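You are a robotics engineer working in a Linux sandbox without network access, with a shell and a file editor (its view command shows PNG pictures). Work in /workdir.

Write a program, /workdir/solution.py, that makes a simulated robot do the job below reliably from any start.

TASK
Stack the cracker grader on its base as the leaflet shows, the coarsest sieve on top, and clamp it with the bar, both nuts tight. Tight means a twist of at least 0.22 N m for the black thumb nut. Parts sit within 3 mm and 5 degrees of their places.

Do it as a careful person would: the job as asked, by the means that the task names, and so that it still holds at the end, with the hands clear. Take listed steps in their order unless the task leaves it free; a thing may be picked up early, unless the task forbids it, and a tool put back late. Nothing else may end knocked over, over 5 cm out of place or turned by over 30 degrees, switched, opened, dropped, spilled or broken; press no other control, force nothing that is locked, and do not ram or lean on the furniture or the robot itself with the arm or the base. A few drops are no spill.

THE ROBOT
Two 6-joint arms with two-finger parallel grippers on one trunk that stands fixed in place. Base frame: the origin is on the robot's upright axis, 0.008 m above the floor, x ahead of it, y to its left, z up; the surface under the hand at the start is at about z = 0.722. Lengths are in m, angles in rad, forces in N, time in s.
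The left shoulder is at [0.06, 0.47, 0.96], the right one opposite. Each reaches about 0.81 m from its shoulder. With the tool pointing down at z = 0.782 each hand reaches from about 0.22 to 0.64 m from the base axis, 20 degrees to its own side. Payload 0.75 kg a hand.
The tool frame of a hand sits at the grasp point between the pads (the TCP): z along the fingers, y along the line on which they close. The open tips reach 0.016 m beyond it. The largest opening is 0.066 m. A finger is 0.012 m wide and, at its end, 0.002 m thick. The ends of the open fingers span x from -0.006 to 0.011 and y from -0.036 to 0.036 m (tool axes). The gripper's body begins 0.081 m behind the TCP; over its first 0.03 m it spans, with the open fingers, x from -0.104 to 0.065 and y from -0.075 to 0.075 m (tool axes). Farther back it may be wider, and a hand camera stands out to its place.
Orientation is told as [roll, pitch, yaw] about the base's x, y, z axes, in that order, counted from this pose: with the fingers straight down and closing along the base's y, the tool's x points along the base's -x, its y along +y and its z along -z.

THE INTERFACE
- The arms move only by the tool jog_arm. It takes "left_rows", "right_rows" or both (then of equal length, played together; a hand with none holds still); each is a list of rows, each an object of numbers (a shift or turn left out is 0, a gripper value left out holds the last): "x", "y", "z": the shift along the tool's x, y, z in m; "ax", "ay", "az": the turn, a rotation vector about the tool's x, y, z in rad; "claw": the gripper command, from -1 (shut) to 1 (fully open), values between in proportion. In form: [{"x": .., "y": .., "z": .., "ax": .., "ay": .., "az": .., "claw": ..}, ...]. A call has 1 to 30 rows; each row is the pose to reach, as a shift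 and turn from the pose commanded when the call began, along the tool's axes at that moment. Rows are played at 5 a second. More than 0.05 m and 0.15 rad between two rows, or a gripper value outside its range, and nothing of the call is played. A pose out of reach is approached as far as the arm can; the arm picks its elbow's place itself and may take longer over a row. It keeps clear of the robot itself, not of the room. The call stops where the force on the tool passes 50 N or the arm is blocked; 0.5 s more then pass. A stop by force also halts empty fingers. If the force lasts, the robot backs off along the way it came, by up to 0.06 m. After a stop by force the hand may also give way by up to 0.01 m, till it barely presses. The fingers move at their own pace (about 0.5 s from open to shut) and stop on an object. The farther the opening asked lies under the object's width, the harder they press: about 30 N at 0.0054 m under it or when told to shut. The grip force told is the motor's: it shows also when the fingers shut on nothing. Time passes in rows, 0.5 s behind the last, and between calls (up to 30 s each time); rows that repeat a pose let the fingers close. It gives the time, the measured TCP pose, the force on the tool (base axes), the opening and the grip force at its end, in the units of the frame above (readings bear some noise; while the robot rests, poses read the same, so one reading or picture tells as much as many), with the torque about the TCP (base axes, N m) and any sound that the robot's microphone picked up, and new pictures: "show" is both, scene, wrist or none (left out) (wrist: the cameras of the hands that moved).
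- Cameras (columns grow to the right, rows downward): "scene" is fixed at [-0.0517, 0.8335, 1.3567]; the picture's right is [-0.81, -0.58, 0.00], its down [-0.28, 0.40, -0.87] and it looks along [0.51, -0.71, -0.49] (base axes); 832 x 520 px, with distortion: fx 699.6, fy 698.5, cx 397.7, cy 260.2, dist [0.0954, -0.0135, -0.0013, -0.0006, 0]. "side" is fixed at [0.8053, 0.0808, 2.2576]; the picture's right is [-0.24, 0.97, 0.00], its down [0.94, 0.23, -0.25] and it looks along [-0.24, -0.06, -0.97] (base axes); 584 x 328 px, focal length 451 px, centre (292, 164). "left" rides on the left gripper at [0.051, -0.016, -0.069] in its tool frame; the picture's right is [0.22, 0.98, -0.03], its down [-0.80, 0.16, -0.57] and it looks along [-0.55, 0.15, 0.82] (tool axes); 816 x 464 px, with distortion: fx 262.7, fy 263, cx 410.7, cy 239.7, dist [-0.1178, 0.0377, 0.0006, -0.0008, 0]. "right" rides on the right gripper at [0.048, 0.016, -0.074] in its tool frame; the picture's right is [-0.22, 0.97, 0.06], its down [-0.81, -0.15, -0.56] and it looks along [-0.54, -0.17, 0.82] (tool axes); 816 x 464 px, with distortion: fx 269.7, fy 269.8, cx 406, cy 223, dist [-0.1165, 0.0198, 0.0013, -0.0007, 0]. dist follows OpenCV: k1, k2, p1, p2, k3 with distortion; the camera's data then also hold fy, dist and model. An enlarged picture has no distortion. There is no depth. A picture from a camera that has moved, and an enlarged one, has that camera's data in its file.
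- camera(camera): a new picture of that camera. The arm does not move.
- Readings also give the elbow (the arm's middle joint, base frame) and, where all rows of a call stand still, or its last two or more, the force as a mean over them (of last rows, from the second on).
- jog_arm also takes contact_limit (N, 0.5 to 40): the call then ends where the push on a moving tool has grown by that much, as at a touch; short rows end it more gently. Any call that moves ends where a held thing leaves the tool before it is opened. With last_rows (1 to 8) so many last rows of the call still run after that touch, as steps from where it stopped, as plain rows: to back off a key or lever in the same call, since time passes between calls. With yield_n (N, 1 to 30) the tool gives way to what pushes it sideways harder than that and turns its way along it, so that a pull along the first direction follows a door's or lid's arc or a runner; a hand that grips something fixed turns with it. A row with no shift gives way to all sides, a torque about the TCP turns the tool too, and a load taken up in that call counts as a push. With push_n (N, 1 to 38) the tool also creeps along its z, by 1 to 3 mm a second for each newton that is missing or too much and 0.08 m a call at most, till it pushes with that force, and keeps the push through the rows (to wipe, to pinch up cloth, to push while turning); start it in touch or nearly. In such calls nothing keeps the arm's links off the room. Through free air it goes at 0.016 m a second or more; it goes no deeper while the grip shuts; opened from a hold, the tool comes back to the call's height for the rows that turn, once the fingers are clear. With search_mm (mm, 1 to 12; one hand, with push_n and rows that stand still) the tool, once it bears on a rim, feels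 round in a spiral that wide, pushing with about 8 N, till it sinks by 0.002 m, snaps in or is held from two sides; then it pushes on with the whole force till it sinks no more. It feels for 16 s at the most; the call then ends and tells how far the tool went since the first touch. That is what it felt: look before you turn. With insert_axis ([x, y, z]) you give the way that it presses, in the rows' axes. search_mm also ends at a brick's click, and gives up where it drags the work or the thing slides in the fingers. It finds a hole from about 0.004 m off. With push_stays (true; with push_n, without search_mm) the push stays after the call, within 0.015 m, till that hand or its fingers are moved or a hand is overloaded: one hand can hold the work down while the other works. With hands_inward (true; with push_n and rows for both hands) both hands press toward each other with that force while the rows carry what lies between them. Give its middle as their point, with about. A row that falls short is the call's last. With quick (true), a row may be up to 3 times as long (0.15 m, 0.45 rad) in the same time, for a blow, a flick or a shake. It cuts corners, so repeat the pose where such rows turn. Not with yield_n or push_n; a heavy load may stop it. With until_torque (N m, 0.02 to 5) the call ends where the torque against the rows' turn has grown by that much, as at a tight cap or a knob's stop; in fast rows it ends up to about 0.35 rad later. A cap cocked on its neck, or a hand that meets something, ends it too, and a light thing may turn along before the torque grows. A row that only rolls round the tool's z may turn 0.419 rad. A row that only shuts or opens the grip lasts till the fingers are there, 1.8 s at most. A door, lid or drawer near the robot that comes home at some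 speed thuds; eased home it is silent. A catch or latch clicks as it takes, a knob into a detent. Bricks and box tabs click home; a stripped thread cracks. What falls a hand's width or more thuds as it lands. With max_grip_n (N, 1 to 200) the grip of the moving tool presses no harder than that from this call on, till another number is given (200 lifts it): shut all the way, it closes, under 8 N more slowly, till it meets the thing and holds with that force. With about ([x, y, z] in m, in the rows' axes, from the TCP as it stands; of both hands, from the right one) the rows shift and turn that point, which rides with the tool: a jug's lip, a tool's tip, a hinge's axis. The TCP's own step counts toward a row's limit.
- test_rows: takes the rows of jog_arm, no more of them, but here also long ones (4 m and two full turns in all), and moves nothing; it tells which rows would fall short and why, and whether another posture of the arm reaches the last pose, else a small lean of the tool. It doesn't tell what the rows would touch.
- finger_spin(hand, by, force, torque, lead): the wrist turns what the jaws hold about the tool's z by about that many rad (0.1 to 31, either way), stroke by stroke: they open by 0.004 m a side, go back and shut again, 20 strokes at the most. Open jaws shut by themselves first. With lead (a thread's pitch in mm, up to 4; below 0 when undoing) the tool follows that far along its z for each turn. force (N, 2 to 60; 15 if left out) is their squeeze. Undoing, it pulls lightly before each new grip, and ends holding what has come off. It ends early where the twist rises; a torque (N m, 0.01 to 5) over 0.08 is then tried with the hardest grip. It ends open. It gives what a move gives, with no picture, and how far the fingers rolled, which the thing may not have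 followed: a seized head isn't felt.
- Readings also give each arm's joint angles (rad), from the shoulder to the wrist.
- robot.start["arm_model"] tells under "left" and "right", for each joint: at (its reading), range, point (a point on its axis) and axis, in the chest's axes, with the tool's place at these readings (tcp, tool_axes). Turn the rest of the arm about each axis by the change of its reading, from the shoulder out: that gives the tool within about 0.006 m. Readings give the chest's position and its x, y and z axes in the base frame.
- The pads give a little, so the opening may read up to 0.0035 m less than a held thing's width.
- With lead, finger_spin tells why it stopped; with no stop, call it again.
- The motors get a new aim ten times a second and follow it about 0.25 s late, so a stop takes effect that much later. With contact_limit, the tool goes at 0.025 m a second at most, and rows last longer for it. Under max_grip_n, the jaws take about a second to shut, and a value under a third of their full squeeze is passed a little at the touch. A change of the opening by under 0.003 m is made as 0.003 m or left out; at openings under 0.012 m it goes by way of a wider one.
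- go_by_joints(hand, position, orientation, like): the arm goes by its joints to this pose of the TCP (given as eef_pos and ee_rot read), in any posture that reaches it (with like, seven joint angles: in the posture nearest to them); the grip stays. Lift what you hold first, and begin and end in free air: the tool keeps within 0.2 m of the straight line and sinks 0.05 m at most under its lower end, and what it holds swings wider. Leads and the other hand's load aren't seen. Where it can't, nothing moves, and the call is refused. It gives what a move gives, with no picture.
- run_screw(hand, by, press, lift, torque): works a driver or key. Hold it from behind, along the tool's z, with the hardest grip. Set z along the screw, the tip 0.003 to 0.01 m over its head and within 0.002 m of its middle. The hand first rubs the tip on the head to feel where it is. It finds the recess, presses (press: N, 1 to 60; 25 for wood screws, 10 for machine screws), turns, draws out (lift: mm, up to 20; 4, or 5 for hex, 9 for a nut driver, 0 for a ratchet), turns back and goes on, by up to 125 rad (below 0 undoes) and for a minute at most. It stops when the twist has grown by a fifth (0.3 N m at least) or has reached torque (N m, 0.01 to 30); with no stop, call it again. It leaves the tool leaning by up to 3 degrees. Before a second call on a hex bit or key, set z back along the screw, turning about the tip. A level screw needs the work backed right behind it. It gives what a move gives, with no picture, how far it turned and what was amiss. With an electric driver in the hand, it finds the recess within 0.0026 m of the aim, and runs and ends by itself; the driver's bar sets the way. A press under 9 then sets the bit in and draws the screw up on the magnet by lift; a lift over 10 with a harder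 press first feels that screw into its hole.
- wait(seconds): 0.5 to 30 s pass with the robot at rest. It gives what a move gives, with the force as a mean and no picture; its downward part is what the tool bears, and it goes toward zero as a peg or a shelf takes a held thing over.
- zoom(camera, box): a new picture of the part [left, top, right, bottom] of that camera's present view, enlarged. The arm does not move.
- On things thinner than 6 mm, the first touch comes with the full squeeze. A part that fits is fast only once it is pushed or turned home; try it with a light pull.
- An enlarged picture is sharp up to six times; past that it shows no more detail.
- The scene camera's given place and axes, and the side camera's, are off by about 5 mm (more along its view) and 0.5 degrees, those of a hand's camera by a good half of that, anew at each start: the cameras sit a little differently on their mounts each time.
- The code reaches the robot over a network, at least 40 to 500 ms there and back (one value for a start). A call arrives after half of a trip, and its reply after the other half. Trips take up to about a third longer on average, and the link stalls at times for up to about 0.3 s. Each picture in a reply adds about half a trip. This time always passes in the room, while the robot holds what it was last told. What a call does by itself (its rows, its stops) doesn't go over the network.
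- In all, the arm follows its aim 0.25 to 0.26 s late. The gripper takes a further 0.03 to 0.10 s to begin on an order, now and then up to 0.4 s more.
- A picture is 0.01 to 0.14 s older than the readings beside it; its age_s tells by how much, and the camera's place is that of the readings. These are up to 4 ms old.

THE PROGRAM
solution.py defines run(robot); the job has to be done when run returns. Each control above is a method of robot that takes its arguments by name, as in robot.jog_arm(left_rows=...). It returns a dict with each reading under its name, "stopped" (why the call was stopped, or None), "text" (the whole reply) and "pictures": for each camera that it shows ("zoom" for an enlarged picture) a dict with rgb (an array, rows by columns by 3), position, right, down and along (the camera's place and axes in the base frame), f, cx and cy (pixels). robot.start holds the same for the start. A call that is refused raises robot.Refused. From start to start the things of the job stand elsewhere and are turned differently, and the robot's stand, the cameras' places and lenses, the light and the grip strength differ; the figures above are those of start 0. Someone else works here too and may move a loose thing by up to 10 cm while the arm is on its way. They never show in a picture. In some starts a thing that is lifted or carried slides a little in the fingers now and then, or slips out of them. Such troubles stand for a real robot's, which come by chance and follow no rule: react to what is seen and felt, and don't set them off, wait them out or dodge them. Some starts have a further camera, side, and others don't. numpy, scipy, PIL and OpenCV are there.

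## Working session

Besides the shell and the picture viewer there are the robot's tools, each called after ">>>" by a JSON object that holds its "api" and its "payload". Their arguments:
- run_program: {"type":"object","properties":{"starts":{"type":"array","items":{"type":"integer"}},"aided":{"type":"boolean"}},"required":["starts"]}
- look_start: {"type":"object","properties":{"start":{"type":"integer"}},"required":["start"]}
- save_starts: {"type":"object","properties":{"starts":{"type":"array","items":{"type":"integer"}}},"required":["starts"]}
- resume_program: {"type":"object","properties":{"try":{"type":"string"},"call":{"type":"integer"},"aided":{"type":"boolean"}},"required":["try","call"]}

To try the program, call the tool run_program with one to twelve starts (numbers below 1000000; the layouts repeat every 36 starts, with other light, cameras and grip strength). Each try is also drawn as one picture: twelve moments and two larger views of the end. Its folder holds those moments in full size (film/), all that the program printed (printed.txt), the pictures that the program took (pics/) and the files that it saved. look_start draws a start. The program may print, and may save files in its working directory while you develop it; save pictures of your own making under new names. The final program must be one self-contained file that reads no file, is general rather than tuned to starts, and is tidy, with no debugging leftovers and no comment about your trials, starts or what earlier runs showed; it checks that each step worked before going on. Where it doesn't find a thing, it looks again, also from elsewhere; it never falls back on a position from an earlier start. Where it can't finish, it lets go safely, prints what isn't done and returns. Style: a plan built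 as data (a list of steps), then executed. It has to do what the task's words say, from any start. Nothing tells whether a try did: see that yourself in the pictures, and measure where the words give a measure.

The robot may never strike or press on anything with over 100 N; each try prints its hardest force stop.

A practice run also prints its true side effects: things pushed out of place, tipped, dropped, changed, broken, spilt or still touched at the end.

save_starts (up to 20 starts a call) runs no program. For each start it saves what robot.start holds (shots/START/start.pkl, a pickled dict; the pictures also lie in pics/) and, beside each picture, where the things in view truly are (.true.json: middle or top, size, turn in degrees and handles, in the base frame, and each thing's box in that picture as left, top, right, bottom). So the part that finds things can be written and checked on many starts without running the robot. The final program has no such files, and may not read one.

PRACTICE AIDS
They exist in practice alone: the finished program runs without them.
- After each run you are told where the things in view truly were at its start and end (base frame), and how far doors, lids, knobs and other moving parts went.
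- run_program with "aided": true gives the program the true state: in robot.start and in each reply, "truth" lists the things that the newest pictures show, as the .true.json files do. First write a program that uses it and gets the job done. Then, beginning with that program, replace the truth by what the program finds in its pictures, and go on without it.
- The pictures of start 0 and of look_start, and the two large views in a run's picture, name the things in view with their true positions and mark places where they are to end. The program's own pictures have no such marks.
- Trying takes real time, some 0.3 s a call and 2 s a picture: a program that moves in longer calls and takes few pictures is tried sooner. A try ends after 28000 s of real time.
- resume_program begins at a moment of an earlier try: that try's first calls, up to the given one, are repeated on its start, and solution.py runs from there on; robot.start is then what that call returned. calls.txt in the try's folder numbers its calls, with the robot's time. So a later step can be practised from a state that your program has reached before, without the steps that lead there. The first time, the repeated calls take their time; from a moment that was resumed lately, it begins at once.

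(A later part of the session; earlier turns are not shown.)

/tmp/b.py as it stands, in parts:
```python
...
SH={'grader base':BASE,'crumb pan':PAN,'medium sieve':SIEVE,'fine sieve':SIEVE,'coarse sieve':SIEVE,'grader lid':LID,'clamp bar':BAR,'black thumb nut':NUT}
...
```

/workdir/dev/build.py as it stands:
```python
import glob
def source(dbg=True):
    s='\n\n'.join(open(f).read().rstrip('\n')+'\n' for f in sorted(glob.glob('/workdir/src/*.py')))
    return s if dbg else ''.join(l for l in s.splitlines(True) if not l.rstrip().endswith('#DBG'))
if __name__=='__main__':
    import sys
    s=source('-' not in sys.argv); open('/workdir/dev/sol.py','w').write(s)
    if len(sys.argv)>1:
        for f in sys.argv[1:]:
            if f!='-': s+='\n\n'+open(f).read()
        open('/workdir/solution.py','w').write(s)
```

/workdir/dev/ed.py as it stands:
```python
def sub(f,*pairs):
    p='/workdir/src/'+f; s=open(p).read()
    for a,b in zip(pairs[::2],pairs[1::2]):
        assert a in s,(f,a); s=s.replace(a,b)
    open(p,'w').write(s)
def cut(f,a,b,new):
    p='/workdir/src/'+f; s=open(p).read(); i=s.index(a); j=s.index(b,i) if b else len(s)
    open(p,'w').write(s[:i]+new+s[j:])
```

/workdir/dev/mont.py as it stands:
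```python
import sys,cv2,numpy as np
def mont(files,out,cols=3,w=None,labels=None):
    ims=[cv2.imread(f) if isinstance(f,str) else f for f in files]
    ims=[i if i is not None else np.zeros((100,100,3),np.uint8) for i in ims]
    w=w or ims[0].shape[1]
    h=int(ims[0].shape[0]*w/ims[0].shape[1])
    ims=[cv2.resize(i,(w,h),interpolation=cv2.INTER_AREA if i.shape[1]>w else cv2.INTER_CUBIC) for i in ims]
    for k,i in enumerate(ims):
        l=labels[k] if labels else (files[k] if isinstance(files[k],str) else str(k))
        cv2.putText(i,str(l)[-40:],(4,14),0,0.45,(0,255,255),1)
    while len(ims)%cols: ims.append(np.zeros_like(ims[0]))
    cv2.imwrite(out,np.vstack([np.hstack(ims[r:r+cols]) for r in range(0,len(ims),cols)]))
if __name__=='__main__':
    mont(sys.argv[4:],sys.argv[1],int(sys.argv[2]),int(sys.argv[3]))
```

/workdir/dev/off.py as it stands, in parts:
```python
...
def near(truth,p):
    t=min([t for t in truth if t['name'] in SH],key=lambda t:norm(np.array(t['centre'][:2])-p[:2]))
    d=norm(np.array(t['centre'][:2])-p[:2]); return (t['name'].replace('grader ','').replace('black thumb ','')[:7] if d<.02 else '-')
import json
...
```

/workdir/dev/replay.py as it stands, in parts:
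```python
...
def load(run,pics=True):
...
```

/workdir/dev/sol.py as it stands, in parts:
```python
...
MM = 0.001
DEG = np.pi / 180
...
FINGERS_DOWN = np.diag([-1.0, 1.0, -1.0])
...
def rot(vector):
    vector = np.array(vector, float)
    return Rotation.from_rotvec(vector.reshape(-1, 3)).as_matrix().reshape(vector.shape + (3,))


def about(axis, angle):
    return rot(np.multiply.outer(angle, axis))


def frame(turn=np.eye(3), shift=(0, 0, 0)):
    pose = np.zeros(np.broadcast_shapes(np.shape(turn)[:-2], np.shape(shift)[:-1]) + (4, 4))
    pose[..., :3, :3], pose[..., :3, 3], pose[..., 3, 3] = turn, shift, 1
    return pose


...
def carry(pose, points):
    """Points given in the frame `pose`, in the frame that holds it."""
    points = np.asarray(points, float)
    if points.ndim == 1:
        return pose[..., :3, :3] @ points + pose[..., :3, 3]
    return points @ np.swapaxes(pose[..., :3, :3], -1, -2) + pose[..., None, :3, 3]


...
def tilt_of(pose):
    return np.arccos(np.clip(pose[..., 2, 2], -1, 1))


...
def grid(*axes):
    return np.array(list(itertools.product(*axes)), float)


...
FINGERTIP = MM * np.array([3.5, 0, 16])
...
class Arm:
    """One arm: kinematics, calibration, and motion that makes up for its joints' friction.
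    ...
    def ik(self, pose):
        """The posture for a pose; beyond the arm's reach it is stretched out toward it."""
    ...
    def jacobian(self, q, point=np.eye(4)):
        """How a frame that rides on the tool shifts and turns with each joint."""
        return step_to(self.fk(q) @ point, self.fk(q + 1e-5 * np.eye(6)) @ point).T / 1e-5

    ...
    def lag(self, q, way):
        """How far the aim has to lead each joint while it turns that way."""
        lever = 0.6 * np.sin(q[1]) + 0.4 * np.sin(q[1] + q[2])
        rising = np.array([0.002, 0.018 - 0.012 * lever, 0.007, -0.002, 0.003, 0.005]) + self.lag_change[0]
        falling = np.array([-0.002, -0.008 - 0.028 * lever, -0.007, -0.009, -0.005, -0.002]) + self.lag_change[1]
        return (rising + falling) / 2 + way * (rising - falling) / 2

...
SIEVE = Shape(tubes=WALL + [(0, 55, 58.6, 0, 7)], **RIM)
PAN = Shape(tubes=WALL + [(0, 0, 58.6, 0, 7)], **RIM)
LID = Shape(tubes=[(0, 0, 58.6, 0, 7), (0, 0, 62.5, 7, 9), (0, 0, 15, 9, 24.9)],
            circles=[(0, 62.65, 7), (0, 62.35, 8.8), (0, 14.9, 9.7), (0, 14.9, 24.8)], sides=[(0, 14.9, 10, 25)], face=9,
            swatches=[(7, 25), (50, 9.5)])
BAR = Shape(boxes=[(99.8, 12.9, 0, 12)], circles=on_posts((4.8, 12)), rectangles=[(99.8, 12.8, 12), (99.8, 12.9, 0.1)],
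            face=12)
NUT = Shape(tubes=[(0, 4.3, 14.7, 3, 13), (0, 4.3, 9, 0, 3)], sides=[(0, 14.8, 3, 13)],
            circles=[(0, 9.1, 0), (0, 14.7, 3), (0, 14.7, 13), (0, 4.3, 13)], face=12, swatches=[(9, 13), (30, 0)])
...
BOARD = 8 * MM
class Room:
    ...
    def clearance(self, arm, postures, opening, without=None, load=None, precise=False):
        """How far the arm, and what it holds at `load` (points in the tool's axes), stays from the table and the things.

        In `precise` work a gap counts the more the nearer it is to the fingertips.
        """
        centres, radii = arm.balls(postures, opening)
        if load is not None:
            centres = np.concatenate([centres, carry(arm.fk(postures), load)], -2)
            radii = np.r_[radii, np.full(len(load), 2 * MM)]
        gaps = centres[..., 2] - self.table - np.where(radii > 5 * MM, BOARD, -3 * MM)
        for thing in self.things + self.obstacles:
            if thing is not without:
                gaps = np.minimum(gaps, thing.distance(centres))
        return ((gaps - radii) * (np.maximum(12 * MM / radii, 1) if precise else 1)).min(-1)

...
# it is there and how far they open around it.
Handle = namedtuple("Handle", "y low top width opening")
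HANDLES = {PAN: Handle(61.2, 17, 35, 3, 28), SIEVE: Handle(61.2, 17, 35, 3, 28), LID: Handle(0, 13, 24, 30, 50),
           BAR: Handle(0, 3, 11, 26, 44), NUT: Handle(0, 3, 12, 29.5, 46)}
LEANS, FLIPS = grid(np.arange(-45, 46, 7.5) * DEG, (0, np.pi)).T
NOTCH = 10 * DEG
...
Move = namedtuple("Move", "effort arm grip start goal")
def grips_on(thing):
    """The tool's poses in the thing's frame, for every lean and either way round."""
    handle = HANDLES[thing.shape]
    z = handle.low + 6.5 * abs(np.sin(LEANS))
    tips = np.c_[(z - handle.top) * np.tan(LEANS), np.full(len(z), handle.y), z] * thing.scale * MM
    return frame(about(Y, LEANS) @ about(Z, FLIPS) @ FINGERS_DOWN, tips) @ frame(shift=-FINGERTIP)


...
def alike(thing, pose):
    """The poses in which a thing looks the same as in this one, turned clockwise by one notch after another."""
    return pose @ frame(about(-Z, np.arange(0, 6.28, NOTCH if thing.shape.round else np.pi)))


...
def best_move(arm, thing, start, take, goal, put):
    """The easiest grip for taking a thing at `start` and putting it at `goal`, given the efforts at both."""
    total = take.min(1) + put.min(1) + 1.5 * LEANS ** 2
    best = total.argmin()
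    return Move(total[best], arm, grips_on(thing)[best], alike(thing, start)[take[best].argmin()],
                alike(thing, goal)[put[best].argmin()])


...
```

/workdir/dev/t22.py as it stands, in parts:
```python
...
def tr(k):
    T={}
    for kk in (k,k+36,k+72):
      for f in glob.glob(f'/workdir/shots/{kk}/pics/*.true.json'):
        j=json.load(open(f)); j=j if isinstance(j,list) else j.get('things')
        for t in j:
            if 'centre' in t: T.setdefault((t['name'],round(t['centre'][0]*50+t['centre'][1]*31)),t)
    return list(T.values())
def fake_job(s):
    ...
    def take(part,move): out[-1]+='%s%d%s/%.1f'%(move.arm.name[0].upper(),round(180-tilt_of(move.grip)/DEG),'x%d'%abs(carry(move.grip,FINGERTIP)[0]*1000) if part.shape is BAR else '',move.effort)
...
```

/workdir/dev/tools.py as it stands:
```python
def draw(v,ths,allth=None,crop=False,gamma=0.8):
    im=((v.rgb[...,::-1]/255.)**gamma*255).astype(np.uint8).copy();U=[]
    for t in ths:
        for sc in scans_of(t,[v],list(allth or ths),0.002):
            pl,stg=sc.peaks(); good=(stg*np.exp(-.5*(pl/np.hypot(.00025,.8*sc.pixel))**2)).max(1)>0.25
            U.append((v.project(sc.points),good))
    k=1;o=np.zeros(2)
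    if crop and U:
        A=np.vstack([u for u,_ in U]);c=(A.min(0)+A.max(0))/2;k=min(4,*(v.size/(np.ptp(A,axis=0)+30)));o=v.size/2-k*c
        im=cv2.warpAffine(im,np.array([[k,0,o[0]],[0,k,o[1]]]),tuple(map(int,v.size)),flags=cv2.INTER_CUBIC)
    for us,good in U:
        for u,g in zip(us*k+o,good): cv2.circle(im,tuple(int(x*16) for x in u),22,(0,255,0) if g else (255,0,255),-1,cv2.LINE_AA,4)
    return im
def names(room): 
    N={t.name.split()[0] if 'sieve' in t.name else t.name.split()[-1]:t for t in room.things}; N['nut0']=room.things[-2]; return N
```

```bash
cd /workdir && sed -i "s#p='/workdir/src/'+f;#p='/workdir/src/'+f+('' if f.endswith('.py') else '.py');#" dev/ed.py && python3 - <<'E'
import sys; sys.path.insert(0,'dev')
from ed import *
sub('f_room','''gaps = centres[..., 2] - self.table - np.where(radii > 5 * MM, BOARD, -3 * MM)''','''gaps = centres[..., 2] - self.table - np.where(precise & (radii < 8 * MM), -BOARD, BOARD)''')
sub('f_room','''In `precise` work a gap counts the more the nearer it is to the fingertips.''','''In `precise` work a gap counts the more the nearer it is to the fingertips, and these may go down to the table.''')
sub('g_grip','''Handle = namedtuple("Handle", "y low top width opening")
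HANDLES = {PAN: Handle(61.2, 17, 35, 3, 28), SIEVE: Handle(61.2, 17, 35, 3, 28), LID: Handle(0, 13, 24, 30, 50),
           BAR: Handle(0, 3, 11, 26, 44), NUT: Handle(0, 3, 12, 29.5, 46)}
LEANS, FLIPS = grid(np.arange(-45, 46, 7.5) * DEG, (0, np.pi)).T''','''Handle = namedtuple("Handle", "xs y low top width opening")
BY_THE_WALL = Handle([0], 61.2, 17, 35, 3, 28)
HANDLES = {PAN: BY_THE_WALL, SIEVE: BY_THE_WALL, LID: Handle([0], 0, 13, 24, 30, 50),
           BAR: Handle([-44, -22, 0, 22, 44], 0, 3, 11, 26, 44), NUT: Handle([0], 0, 3, 12, 29.5, 46)}
LEANS = np.arange(-52.5, 53, 7.5) * DEG''')
sub('g_grip','''    """The tool's poses in the thing's frame, for every lean and either way round."""
    handle = HANDLES[thing.shape]
    z = handle.low + 6.5 * abs(np.sin(LEANS))
    tips = np.c_[(z - handle.top) * np.tan(LEANS), np.full(len(z), handle.y), z] * thing.scale * MM
    return frame(about(Y, LEANS) @ about(Z, FLIPS) @ FINGERS_DOWN, tips) @ frame(shift=-FINGERTIP)''','''    """The tool's poses in the thing's frame, for every place and lean and either way round."""
    handle = HANDLES[thing.shape]
    x, lean, flip = grid(handle.xs, LEANS, (0, np.pi)).T
    z = handle.low + 6.5 * abs(np.sin(lean))
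    tips = np.c_[x + (z - handle.top) * np.tan(lean), np.full(len(z), handle.y), z] * thing.scale * MM
    return frame(about(Y, lean) @ about(Z, flip) @ FINGERS_DOWN, tips) @ frame(shift=-FINGERTIP)''')
sub('g_grip','''    total = take.min(1) + put.min(1) + 1.5 * LEANS ** 2
    best = total.argmin()
    return Move(total[best], arm, grips_on(thing)[best], alike(thing, start)[take[best].argmin()],
                alike(thing, goal)[put[best].argmin()])''','''    grips = grips_on(thing)
    total = take.min(1) + put.min(1) + 1.5 * (np.pi - tilt_of(grips)) ** 2 + 400 * carry(grips, FINGERTIP)[:, 0] ** 2
    best = total.argmin()
    return Move(total[best], arm, grips[best], alike(thing, start)[take[best].argmin()], alike(thing, goal)[put[best].argmin()])''')
E
(time python3 dev/t22.py 'range(0,18)' > /tmp/a.txt 2>&1 & python3 dev/t22.py 'range(18,36)' > /tmp/b.txt 2>&1; wait; cat /tmp/a.txt /tmp/b.txt)
```

```text
 0 p:L15/0.7 f:R15/0.8 m:R22/0.8 c:L22/0.4 l:L30/0.7 b:R38x17/1.4 n:R22/0.8[R38/120] n:FAIL[L22/110]
 1 p:L0/0.3 f:R22/0.9 m:L0/0.0 c:L0/0.0 l:R38/1.3 b:R38x43/2.0 n:R8/0.1>L30/1.3[L0/280] n:R30/0.9[L38/110]
 2 p:R0/0.0 f:R0/0.0 m:R15/0.6 c:L30/0.8 l:L38/1.1 b:R15x1/0.3 n:R8/0.2[R0/280] n:R30/0.8[R30/100]
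 3 p:L15/0.6 f:L15/0.5 m:L15/0.5 c:R0/0.0 l:R8/0.1 b:R8x0/0.2 n:R8/0.2[R8/280] n:R8/0.2[R0/280]
 4 p:R15/0.4 f:L30/1.0 m:L30/0.8 c:L30/0.9 l:R22/0.4 b:R22x19/0.5 n:R8/0.2[R0/280] n:R45/1.9[L45/70]
 5 p:L0/0.1 f:R0/0.1>L0/0.1 m:L30/1.2 c:L0/0.0 l:L8/0.1 b:L22x2/0.7 n:R8/0.1>L30/1.0[L38/100] n:R8/0.1>L15/0.4[L0/280]
 6 p:R15/0.7 f:L8/0.1 m:R22/0.6 c:L0/0.0 l:L8/0.0 b:L30x20/1.2 n:R22/0.8[R30/110] n:R8/0.1>L22/0.9[L0/280]
 7 p:R15/0.5 f:L22/0.7 m:L22/0.8 c:L22/0.6 l:R30/0.7 b:R30x18/1.0 n:L30/1.1[L38/120] n:R15/0.5[R30/130]
 8 p:L8/0.3 f:L8/0.2 m:R0/0.3 c:L0/0.1 l:R22/0.5 b:R30x17/0.9 n:R15/0.4[R22/130] n:R38/1.6[L8/280]
 9 p:L15/0.3 f:R38/1.7 m:L0/0.2 c:L0/0.1 l:R30/1.2 b:R45x38/2.4 n:R45/2.5[L0/280] ?
10 p:L22/0.9 f:R15/0.4 m:L22/0.6 c:R0/0.1 l:L38/0.9 b:R22x2/0.3 n:R0/0.2[R0/280] n:R38/1.6[L38/80]
11 p:L15/0.6 f:L15/0.5 m:L22/0.5 c:R22/0.6 l:R30/0.9 b:R30x19/0.9 n:L45/2.7[L30/90] n:R22/0.6[R30/120]
12 p:L8/0.1 f:R8/0.3 m:L0/0.0 c:L0/0.0 l:R30/0.7 b:R45x19/2.2 n:R45/1.8[L22/140] n:R22/0.7[L0/280]
13 p:R15/0.6 f:L0/0.0 m:R15/0.5 c:L0/0.1 l:L8/0.0 b:L22x18/0.9 n:R22/0.9[L0/280] n:R45/1.7[L22/130]
14 p:L0/0.0 f:L0/0.1 m:L8/0.0 c:L22/1.0 l:L15/0.1 b:L8x0/0.2 n:L8/0.2[L0/280] n:L15/0.6[L0/280]
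15 p:L0/0.0 f:FAIL m:L8/0.1 c:L0/0.0 l:L38/1.3 b:L8x0/0.1 n:L30/1.1[L30/110] n:R15/0.3>L8/0.3[L0/280]
16 p:R15/0.7 f:L15/0.6 m:L22/0.5 c:R22/0.5 l:L30/0.7 b:R30x19/1.0 n:R22/0.6[R22/110] n:R8/0.2>L22/1.0[L30/100]
17 p:L8/0.1 f:FAIL m:L0/0.0 c:R30/1.6>L8/0.5 l:L8/0.0 b:R15x1/0.4>L0x0/0.4 n:L15/0.7[L8/280] n:R15/0.4>L15/0.4[L0/280]
18 p:R22/1.2 f:L8/0.2 m:L0/0.1 c:L8/0.1 l:R38/1.1 b:R38x18/1.4 n:L45/3.3[L22/140] n:R22/0.8[R30/100]
19 p:L0/0.0 f:R38/1.3 m:L0/0.0 c:L0/0.0 l:R45/1.5 b:L30x43/2.2 n:L30/1.5[L38/120] n:R8/0.1>L15/0.5[L0/280]
20 p:R15/0.7 f:R15/0.6 m:L22/0.6 c:L22/0.6 l:L30/0.8 b:R30x2/0.8 n:L45/2.5[L38/90] n:R15/0.5[R22/120]
21 p:L0/0.2 f:L8/0.1 m:L0/0.1 c:R0/0.0 l:R8/0.1 b:R22x19/0.6 n:R0/0.2[R0/280] n:R30/1.0[L38/90]
22 p:R8/0.4 f:R8/0.3 m:L0/0.0 c:L0/0.0 l:L15/0.1 b:L22x20/2.2 n:R38/1.6[L22/130] n:R22/0.6[L0/280]
23 p:R0/0.4>L8/0.2 f:R0/0.3>L0/0.1 m:L0/0.1 c:L0/0.0 l:L15/0.4 b:L38x42/2.3 n:R15/0.4>L15/0.5[L0/280] n:R45/1.9[L38/60]
24 p:L0/0.0 f:L22/1.0 m:R38/1.6 c:L8/0.1 l:L8/0.0 b:L30x19/1.3 n:L8/0.3[L0/280] n:R8/0.1>L22/0.8[L38/120]
25 p:L15/0.4 f:R8/0.2 m:R0/0.1 c:L15/0.2 l:L22/0.4 b:R38x19/1.7 n:R45/1.7[L0/280] n:R15/0.6[R22/130]
26 p:L15/0.4 f:L15/0.5 m:L15/0.3 c:R0/0.0 l:R8/0.2 b:R15x1/0.3 n:R8/0.2[R0/280] n:R30/0.9[L22/130]
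27 p:L22/2.2 f:L30/2.0 m:R22/0.8 c:L22/0.8 l:R38/1.1 b:R8x0/0.1>L30x17/1.3 n:R45/1.8[R45/70] n:R38/1.5[L22/110]
28 p:R0/0.5>L22/1.1 f:L0/0.0 m:R22/0.8>L22/1.0 c:L0/0.0 l:L8/0.1 b:R0x0/0.3>L15x19/0.8 n:L30/1.0[L30/90] n:R15/0.4>L15/0.5[L0/280]
29 p:L0/0.0 f:R8/0.2 m:L0/0.0 c:R0/0.0 l:L15/0.1 b:R15x1/0.3 n:R38/1.3[L0/280] n:R0/0.2[R0/280]
30 p:L0/0.0 f:R30/1.1 m:L0/0.0 c:L0/0.0 l:R38/1.3 b:R0x0/0.1>L22x2/1.1 n:L22/0.8[L30/110] n:R30/1.2[L0/280]
31 p:R22/1.6 f:R22/1.4 m:L15/0.2 c:L8/0.1 l:L0/0.0 b:R30x17/1.2 n:R22/0.8[L0/280] n:R8/0.2>L8/0.8[L8/280]
32 p:R22/0.8 f:L8/0.1 m:L0/0.0 c:R22/0.7 l:L0/0.0 b:L30x19/1.3 n:L22/0.8[L0/280] n:R45/2.0[L22/130]
33 p:L0/0.1 f:L0/0.0 m:L0/0.0 c:R0/0.1 l:R22/0.4 b:R22x21/0.5 n:R45/1.8[L0/280] n:R8/0.2[R0/280]
34 p:L15/0.2 f:L8/0.1 m:L38/1.5 c:L0/0.0 l:R15/0.3>L8/0.1 b:R45x18/3.0 n:L22/1.0[L15/140] n:R38/1.2[L0/280]
35 p:R15/0.5 f:R15/0.7 m:L8/0.1 c:L0/0.0 l:L8/0.1 b:R30x19/0.9 n:FAIL[R22/130] n:R0/0.1>L38/3.7[L0/280]
real	1m30.855s
user	1m28.132s
sys	0m1.579s
```

```bash
cd /workdir && cat > dev/t23.py <<'E'
from t22 import *
import t22
def top(s,job):
    im=np.full((520,900,3),255,np.uint8); P=lambda p:(int(450-p[1]*600),int(640-p[0]*600))
    for t in tr(s):
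        if t['name'] in SH and SH[t['name']].round: cv2.circle(im,P(t['centre']),int(t['size'][0]*300),(0,0,200),1)
        else:
            c=carry(frame(about(Z,t['yaw']*DEG),t['centre']),np.array([(1,1,0),(-1,1,0),(-1,-1,0),(1,-1,0)])*t['size']/2); cv2.polylines(im,[np.array([P(p) for p in c])],True,(0,0,0))
        cv2.putText(im,t['name'].replace('grader ','').replace('black thumb ','')[:6],P(t['centre']),0,.4,(200,0,0))
    for a in job.arms: cv2.circle(im,P(a.shoulder),int(.595*600),(0,160,0),1)
    cv2.imwrite(f'/tmp/top{s}.png',im)
for s in eval(sys.argv[1]): top(s,fake_job(s))
E
python3 dev/t23.py 0,15,17,35,18,34; python3 dev/mont.py /tmp/m.png 2 900 /tmp/top{0,15,17,35,18,34}.png
```

```text
Traceback (most recent call last):
  File "/workdir/dev/t23.py", line 12, in <module>
    for s in eval(sys.argv[1]): top(s,fake_job(s))
                                ~~~^^^^^^^^^^^^^^^
  File "/workdir/dev/t23.py", line 8, in top
    c=carry(frame(about(Z,t['yaw']*DEG),t['centre']),np.array([(1,1,0),(-1,1,0),(-1,-1,0),(1,-1,0)])*t['size']/2); cv2.polylines(im,[np.array([P(p) for p in c])],True,(0,0,0))
                          ~^^^^^^^
KeyError: 'yaw'
[ WARN:0@0.019] global loadsave.cpp:275 findDecoder imread_('/tmp/top17.png'): can't open/read file: check file path/integrity
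[ WARN:0@0.019] global loadsave.cpp:275 findDecoder imread_('/tmp/top35.png'): can't open/read file: check file path/integrity
[ WARN:0@0.019] global loadsave.cpp:275 findDecoder imread_('/tmp/top18.png'): can't open/read file: check file path/integrity
[ WARN:0@0.019] global loadsave.cpp:275 findDecoder imread_('/tmp/top34.png'): can't open/read file: check file path/integrity
```

View /tmp/m.png

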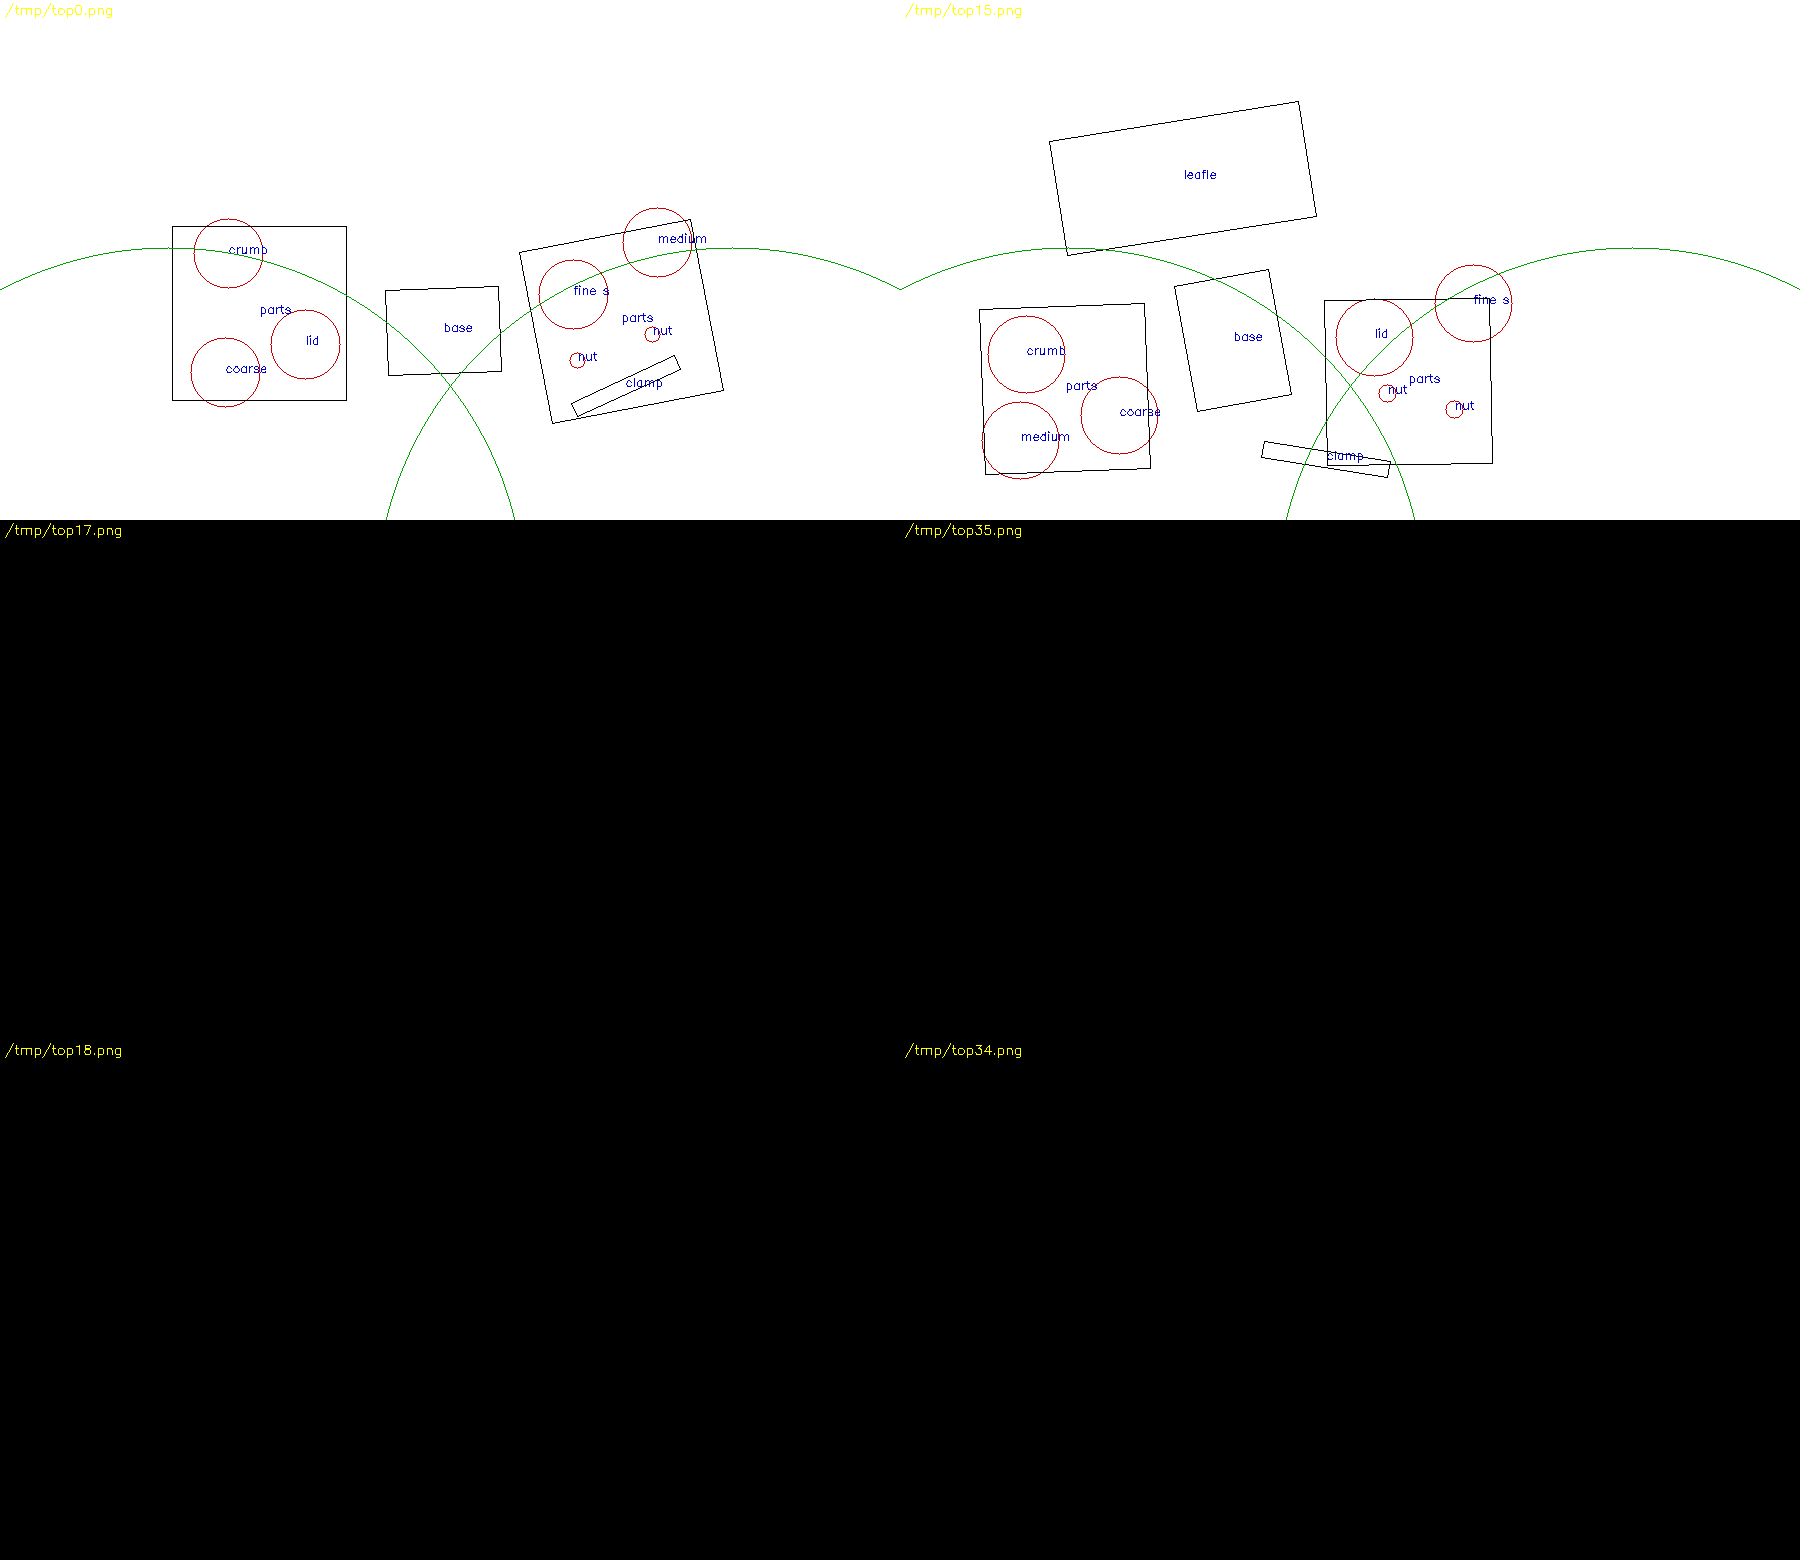

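```bash
cd /workdir && cat > dev/t21.py <<'E'
from off import *
st,c=load('024_start76',False)
for i in list(range(333,340))+list(range(382,389)):
    n,k,r=c[i]
    if n=='jog_arm': print(i+1,np.array(r['right_eef_pos'])*1000,r['right_force'],r['right_torque'])
st,c=load('024_start113',False)
for i in list(range(529,541))+list(range(690,708))+list(range(748,754)):
    n,k,r=c[i]
    if n=='jog_arm': print(i+1,np.array(r['left_eef_pos'])*1000,r['left_force'],r['left_torque'],r['left_gripper_force'],[ (t['centre'],t['yaw']) for t in r.get('truth',[]) if t['name']=='grader base'])
print([t for t in c[717][2]['truth'] if 'nut' in t['name']])
E
python3 dev/t21.py
```

```text
334 [337.5 -36.4 758.5] [3.3, 6.4, 3.5] [-0.34, 0.07, -0.01]
335 [337.  -36.2 754.3] [-9.7, -13.9, 4.8] [-0.24, 0.07, 0.04]
336 [338.9 -35.7 750.2] [2.9, 5.2, 4.8] [-0.28, 0.23, -0.09]
337 [338.4 -36.  746.3] [-8.2, -12.5, 7.3] [-0.39, 0.12, -0.02]
338 [339.4 -33.5 746.3] [-7.8, -14.3, 11.6] [-0.44, 0.34, -0.02]
339 [339.3 -33.4 746.4] [-5.3, -8.4, -0.1] [0.24, -0.23, 0.05]
340 [340.1 -33.5 746.3] [0.7, -0.7, -0.2] [-0.31, 0.23, -0.09]
383 [336.9 -99.3 758.5] [-9.2, -12.6, 2.9] [0.24, -0.24, -0.02]
384 [336.5 -98.2 754.1] [3.7, 2.9, 5.0] [-0.26, 0.23, 0.07]
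385 [336.4 -98.6 749. ] [2.4, 4.7, 5.2] [-0.3, 0.22, 0.09]
386 [336.3 -99.  745.6] [-6.5, -10.5, 8.4] [-0.33, 0.35, -0.07]
387 [336.7 -96.6 745.5] [-7.8, -10.4, 13.0] [-0.5, 0.27, 0.07]
388 [336.7 -96.3 745.5] [-2.0, -2.4, -0.4] [0.24, -0.22, -0.08]
389 [336.6 -95.9 745.9] [3.7, 5.4, -1.6] [-0.21, 0.1, 0.07]
530 [452.5 214.1 941.4] [9.3, -5.6, -3.6] [-0.13, -0.01, 0.04] 32.8 [([0.49, 0.143, 0.832], -61.0)]
531 [452.1 213.8 941.4] [9.9, -6.6, 0.5] [-0.18, -0.33, 0.1] 33.1 [([0.49, 0.143, 0.832], -61.0)]
532 [451.8 213.6 941.3] [11.4, -6.9, 0.2] [-0.13, -0.19, 0.12] 32.3 [([0.49, 0.143, 0.832], -61.0)]
533 [451.7 213.6 941.3] [10.7, -5.9, -0.2] [-0.15, -0.32, 0.37] 32.7 [([0.491, 0.143, 0.832], -62.0)]
534 [451.  214.1 941.9] [-12.4, 6.6, -1.1] [0.02, -0.07, 0.0] 0.1 [([0.491, 0.143, 0.832], -62.0)]
535 [449.4 214.  942. ] [9.0, -5.6, -2.6] [-0.02, -0.01, 0.01] 0.1 [([0.491, 0.143, 0.832], -62.0)]
536 [449.8 214.1 942. ] [14.5, -8.8, 0.0] [0.08, 0.45, 0.27] 33.2 [([0.489, 0.143, 0.832], -62.0)]
537 [450.8 214.2 941.2] [-14.8, 9.0, -2.0] [-0.26, -0.26, 0.02] 0.0 [([0.489, 0.143, 0.832], -62.0)]
538 [450.9 213.  940.9] [15.5, -9.2, -1.2] [0.1, 0.18, 0.03] 0.1 [([0.489, 0.143, 0.832], -62.0)]
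539 [451.6 214.8 941. ] [17.5, -10.9, 0.8] [0.1, 0.3, 0.41] 33.3 [([0.486, 0.142, 0.832], -66.0)]
540 [450.4 213.9 940.5] [-12.4, 7.7, -2.3] [-0.17, -0.35, -0.04] 0.1 [([0.486, 0.142, 0.832], -66.0)]
541 [450.1 214.2 940.3] [6.8, -5.1, -3.9] [-0.02, -0.11, 0.01] 0.1 [([0.486, 0.142, 0.832], -66.0)]
691 [518.2  76.6 936.8] [16.3, -17.3, -0.3] [0.65, 0.33, 0.16] 33.4 [([0.484, 0.139, 0.832], -67.0)]
692 [518.7  75.4 938.5] [15.4, -15.7, -1.0] [0.38, 0.12, 0.01] 32.7 [([0.484, 0.139, 0.832], -67.0)]
693 [518.2  74.1 941.5] [-15.8, 9.6, -1.5] [-0.33, -0.56, 0.1] 33.1 [([0.483, 0.139, 0.832], -67.0)]
694 [518.8  72.9 944.8] [-17.4, 8.8, -0.5] [-0.02, -0.36, 0.22] 33.1 [([0.483, 0.139, 0.832], -67.0)]
695 [519.4  72.1 947.4] [-17.8, 8.4, -1.0] [0.34, -0.41, 0.43] 32.9 [([0.483, 0.139, 0.832], -67.0)]
696 [521.6  73.8 947.4] [18.5, -11.1, -1.1] [0.09, 0.34, -0.2] 0.0 [([0.483, 0.139, 0.832], -67.0)]
697 [520.5  72.1 947.6] [-17.1, 9.3, -1.2] [0.02, -0.3, 0.18] 0.1 [([0.483, 0.139, 0.832], -67.0)]
698 [521.1  71.6 949.2] [-21.5, 9.8, -2.7] [-0.13, -0.37, 0.5] 33.1 [([0.487, 0.14, 0.832], -69.0)]
699 [522.3  72.6 949.1] [20.4, -11.3, -1.6] [0.07, 0.29, -0.17] 0.1 [([0.487, 0.14, 0.832], -69.0)]
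700 [521.   72.7 950.9] [-19.8, 10.2, -2.8] [0.02, -0.32, 0.22] 0.1 [([0.487, 0.14, 0.832], -69.0)]
701 [521.5  72.3 951.7] [-22.6, 11.2, 1.0] [0.0, -0.59, 0.63] 33.3 [([0.498, 0.143, 0.832], -77.0)]
702 [520.8  71.7 950.2] [21.6, -11.2, -0.7] [0.02, 0.28, -0.17] 0.1 [([0.498, 0.143, 0.832], -77.0)]
703 [522.1  73.6 951.6] [-21.9, 10.2, -1.9] [0.01, -0.27, 0.23] 0.0 [([0.498, 0.143, 0.832], -77.0)]
704 [515.4  75.1 936. ] [-12.4, 15.7, -1.5] [-0.25, -0.07, -0.13] 0.0 [([0.498, 0.143, 0.832], -77.0)]
706 [515.7  76.2 936.7] [15.4, -18.6, -1.1] [0.65, 0.17, 0.54] 32.6 [([0.506, 0.144, 0.832], -83.0)]
707 [516.   74.7 937.6] [-12.9, 16.8, -1.0] [-0.3, -0.03, -0.19] 0.2 [([0.506, 0.144, 0.832], -83.0)]
708 [516.7  76.7 935.7] [14.9, -18.8, -1.1] [0.34, 0.13, 0.16] 0.1 [([0.506, 0.144, 0.832], -83.0)]
749 [517.9  71.5 944.5] [-14.4, 11.8, -4.3] [-0.14, -0.3, 0.07] 0.1 [([0.506, 0.144, 0.832], -83.0)]
750 [518.4  71.4 946.2] [-14.7, 12.2, 0.3] [-0.22, -0.24, 0.04] 33.0 [([0.506, 0.144, 0.832], -83.0)]
751 [516.3  73.9 961.9] [-9.0, 8.4, -18.7] [-0.63, -0.04, 0.07] 32.6 [([0.505, 0.137, 0.84], -83.0)]
753 [530.8  71.7 960.4] [-14.0, 13.0, -9.4] [-0.36, 0.03, -0.07] 32.6 [([0.488, 0.119, 0.841], -54.0)]
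[{'name': 'black thumb nut', 'centre': [0.496, 0.225, 0.928], 'size': [0.029, 0.029, 0.013], 'yaw': -26.0, 'tilt': 0, 'foot_top_z': [0.922, 0.934]}, {'name': 'black thumb nut', 'centre': [0.516, 0.064, 0.928], 'size': [0.029, 0.029, 0.013], 'yaw': 91.0, 'tilt': 0, 'foot_top_z': [0.922, 0.934]}]
```

```bash
cd /workdir && cat > dev/t21.py <<'E'
from off import *
for run in ('024_start76','024_start113','024_start0','024_start194'):
    st,c=load(run,False)
    class Rb: start=st
    A={h:Arm(Rb,h) for h in('left','right')}
    f=open(f'/workdir/runs/{run}/notes.pkl','rb'); D={'left':[],'right':[]}
    c=[x for x in c if not isinstance(x[2],str)]
    while True:
        try: n,h,before,a0,aim,read,*_=pickle.load(f)
        except EOFError: break
        r=c[n-1][2]; w=np.r_[r[h+'_force'],r[h+'_torque']]
        D[h].append(np.r_[aim-read-(A[h].lag(read,0)),-A[h].jacobian(read).T@w])
    for h in D:
        d=np.array(D[h]); d=np.diff(d,axis=0); print(run,h,len(d),np.array([np.polyfit(d[:,i],d[:,6+i],1)[0] for i in range(6)]),np.array([np.corrcoef(d[:,i],d[:,6+i])[0,1] for i in range(6)]))
E
python3 dev/t21.py
```

```text
024_start76 left 51 [ 65.39 -26.2  121.62   8.78  82.48   4.1 ] [ 0.12 -0.17  0.2   0.1   0.17  0.2 ]
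024_start76 right 66 [ 142.48  -34.78  367.68   11.39 -117.12    0.54] [ 0.53 -0.25  0.71  0.25 -0.29  0.04]
024_start113 left 158 [ 63.11 -15.76 375.67  11.81 -79.85   2.21] [ 0.21 -0.1   0.63  0.17 -0.19  0.19]
024_start113 right 5 [-11.08 -35.26 216.5   -5.   205.83  -2.17] [-0.34 -0.13  0.72 -0.97  0.63 -0.6 ]
024_start0 left 59 [156.39  85.16 261.31  -9.96  -1.59   0.97] [ 0.47  0.3   0.49 -0.16 -0.01  0.09]
024_start0 right 74 [88.73 48.79 67.93  5.   23.92  0.87] [0.14 0.2  0.13 0.07 0.06 0.09]
024_start194 left 119 [ 15.69 121.87 369.72  -5.01  46.01   2.01] [ 0.08  0.53  0.7  -0.08  0.14  0.15]Traceback (most recent call last):
  File "/workdir/dev/t21.py", line 14, in <module>
    d=np.array(D[h]); d=np.diff(d,axis=0); print(run,h,len(d),np.array([np.polyfit(d[:,i],d[:,6+i],1)[0] for i in range(6)]),np.array([np.corrcoef(d[:,i],d[:,6+i])[0,1] for i in range(6)]))
                                                                                   ~^^^^^
IndexError: too many indices for array: array is 1-dimensional, but 2 were indexed
```

```bash
cd /workdir && cat > dev/t21.py <<'E'
from off import *
np.set_printoptions(precision=1)
def track(run,want):
    st,c=load(run,False)
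    class Rb: start=st
    A={h:Arm(Rb,h) for h in('left','right')}; C={}
    c=[x for x in c if not isinstance(x[2],str)]
    for i,(n,k,r) in enumerate(c):
        if n=='go_by_joints': C[k['hand']]=frame(Rotation.from_euler('xyz',k['orientation']).as_matrix()@FINGERS_DOWN,k['position'])
        if n=='jog_arm':
            h='left' if 'left_rows' in k else 'right'; w=k[h+'_rows'][-1]
            C[h]=C[h]@frame(rot([w['ax'],w['ay'],w['az']]),[w['x'],w['y'],w['z']])
            if i+1 in want:
                a=A[h]; a.take(r); W=np.r_[r[h+'_force'],r[h+'_torque']]
                print(i+1,'dq',(a.ik(C[h])-a.read-a.lag(a.read,0))*1000,'tau*10',-10*a.jacobian(a.read).T@W)
track('024_start113',[531,532,533,534,535,536,538,539,749,750,751,753])
track('024_start76',[336,337,338,339,385,386,387,388,430,431])
E
python3 dev/t21.py
```

```text
531 dq [ -3.3 -32.    2.2   8.6  -5.5   4.6] tau*10 [-0.5  8.3 36.8  1.4 27.5  0.7]
532 dq [ -3.3 -33.7   4.9   6.7  -7.2   8.6] tau*10 [-3.4  5.8 38.3  0.7 29.   1. ]
533 dq [ -4.  -35.7   8.5   6.   -9.2  19.6] tau*10 [-8.   4.9 35.4 -0.3 28.2  3.5]
534 dq [ 0.2  7.6 -5.3  7.2 -6.3 -9.7] tau*10 [  5.9  -7.2 -39.9   0.5 -27.5  -0. ]
535 dq [ -3.2 -28.8  -0.6   8.5  -8.5   0.2] tau*10 [ -1.3 -10.   21.    0.2  21.5   0.1]
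536 dq [ -4.2 -27.6  -2.3   8.2  -7.   20.7] tau*10 [-5.5 -1.2 41.   2.6 29.8  3. ]
538 dq [ -2.8 -35.2   6.3   6.7 -10.1  -0.3] tau*10 [-4.2 -4.2 42.5 -0.  34.   0.4]
539 dq [ -3.6 -33.6   4.2   6.6  -7.5  26.5] tau*10 [-6.1  4.6 54.3  2.7 38.3  4.3]
749 dq [-0.8  2.6 -9.1  2.5 -6.1  2.7] tau*10 [  2.7 -25.8 -56.3  -2.8 -33.5  -0.1]
750 dq [-1.3  3.8 -6.2  2.6 -7.4  0.7] tau*10 [  2.3   2.4 -39.2  -1.  -30.1   0.1]
751 dq [ -3.7 -57.1 -15.9  12.6 -15.7   5.1] tau*10 [  -3.4 -108.5  -93.9   -2.   -33.8    2.1]
753 dq [ -1.1  -4.6 -20.1  16.2   0.2  -8.8] tau*10 [ -4.7 -55.6 -71.3   6.7 -39.9   0.9]
336 dq [-2.2  6.5 -0.6  6.3  2.1 -5.3] tau*10 [-1.  33.6 32.1 -0.8  9.6 -0.8]
337 dq [ -1.6   8.6 -13.8  10.6  -3.9  -0.9] tau*10 [ -0.6   1.8 -42.6  -0.  -31.2   0.1]
338 dq [  2.7  16.7 -10.5  10.7  -5.4   1.2] tau*10 [  6.1  19.8 -37.5   0.6 -33.8  -0.1]
339 dq [ -0.2 -13.   -7.1   3.4  -3.2  -1.4] tau*10 [ -0.2 -18.5 -35.4   0.3 -16.3   0.5]
385 dq [-2.4  4.2  1.2  6.1  0.1 -5.1] tau*10 [-5.  31.3 29.6 -1.3  7.4  0.7]
386 dq [  1.6   7.6 -10.6   7.2  -6.7  -3.4] tau*10 [  5.6   7.8 -36.1   0.9 -27.4  -1. ]
387 dq [ 0.9 17.5 -9.4  7.7 -9.1 -3.1] tau*10 [ -1.1  26.9 -29.1   1.4 -28.7   0.5]
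388 dq [ -1.8 -14.4  -4.3   8.2   1.6  -4.6] tau*10 [ -0.   -5.3 -10.6  -0.3  -3.   -0.6]
430 dq [  1.6   7.   -5.8   0.8 -12.4   7.6] tau*10 [  1.7  -0.4 -46.5   0.4 -35.1   0.3]
431 dq [ 1.4 17.5  6.6  3.6 -3.8  2.6] tau*10 [-0.4 71.2 53.6 -0.  13.  -0.6]
```

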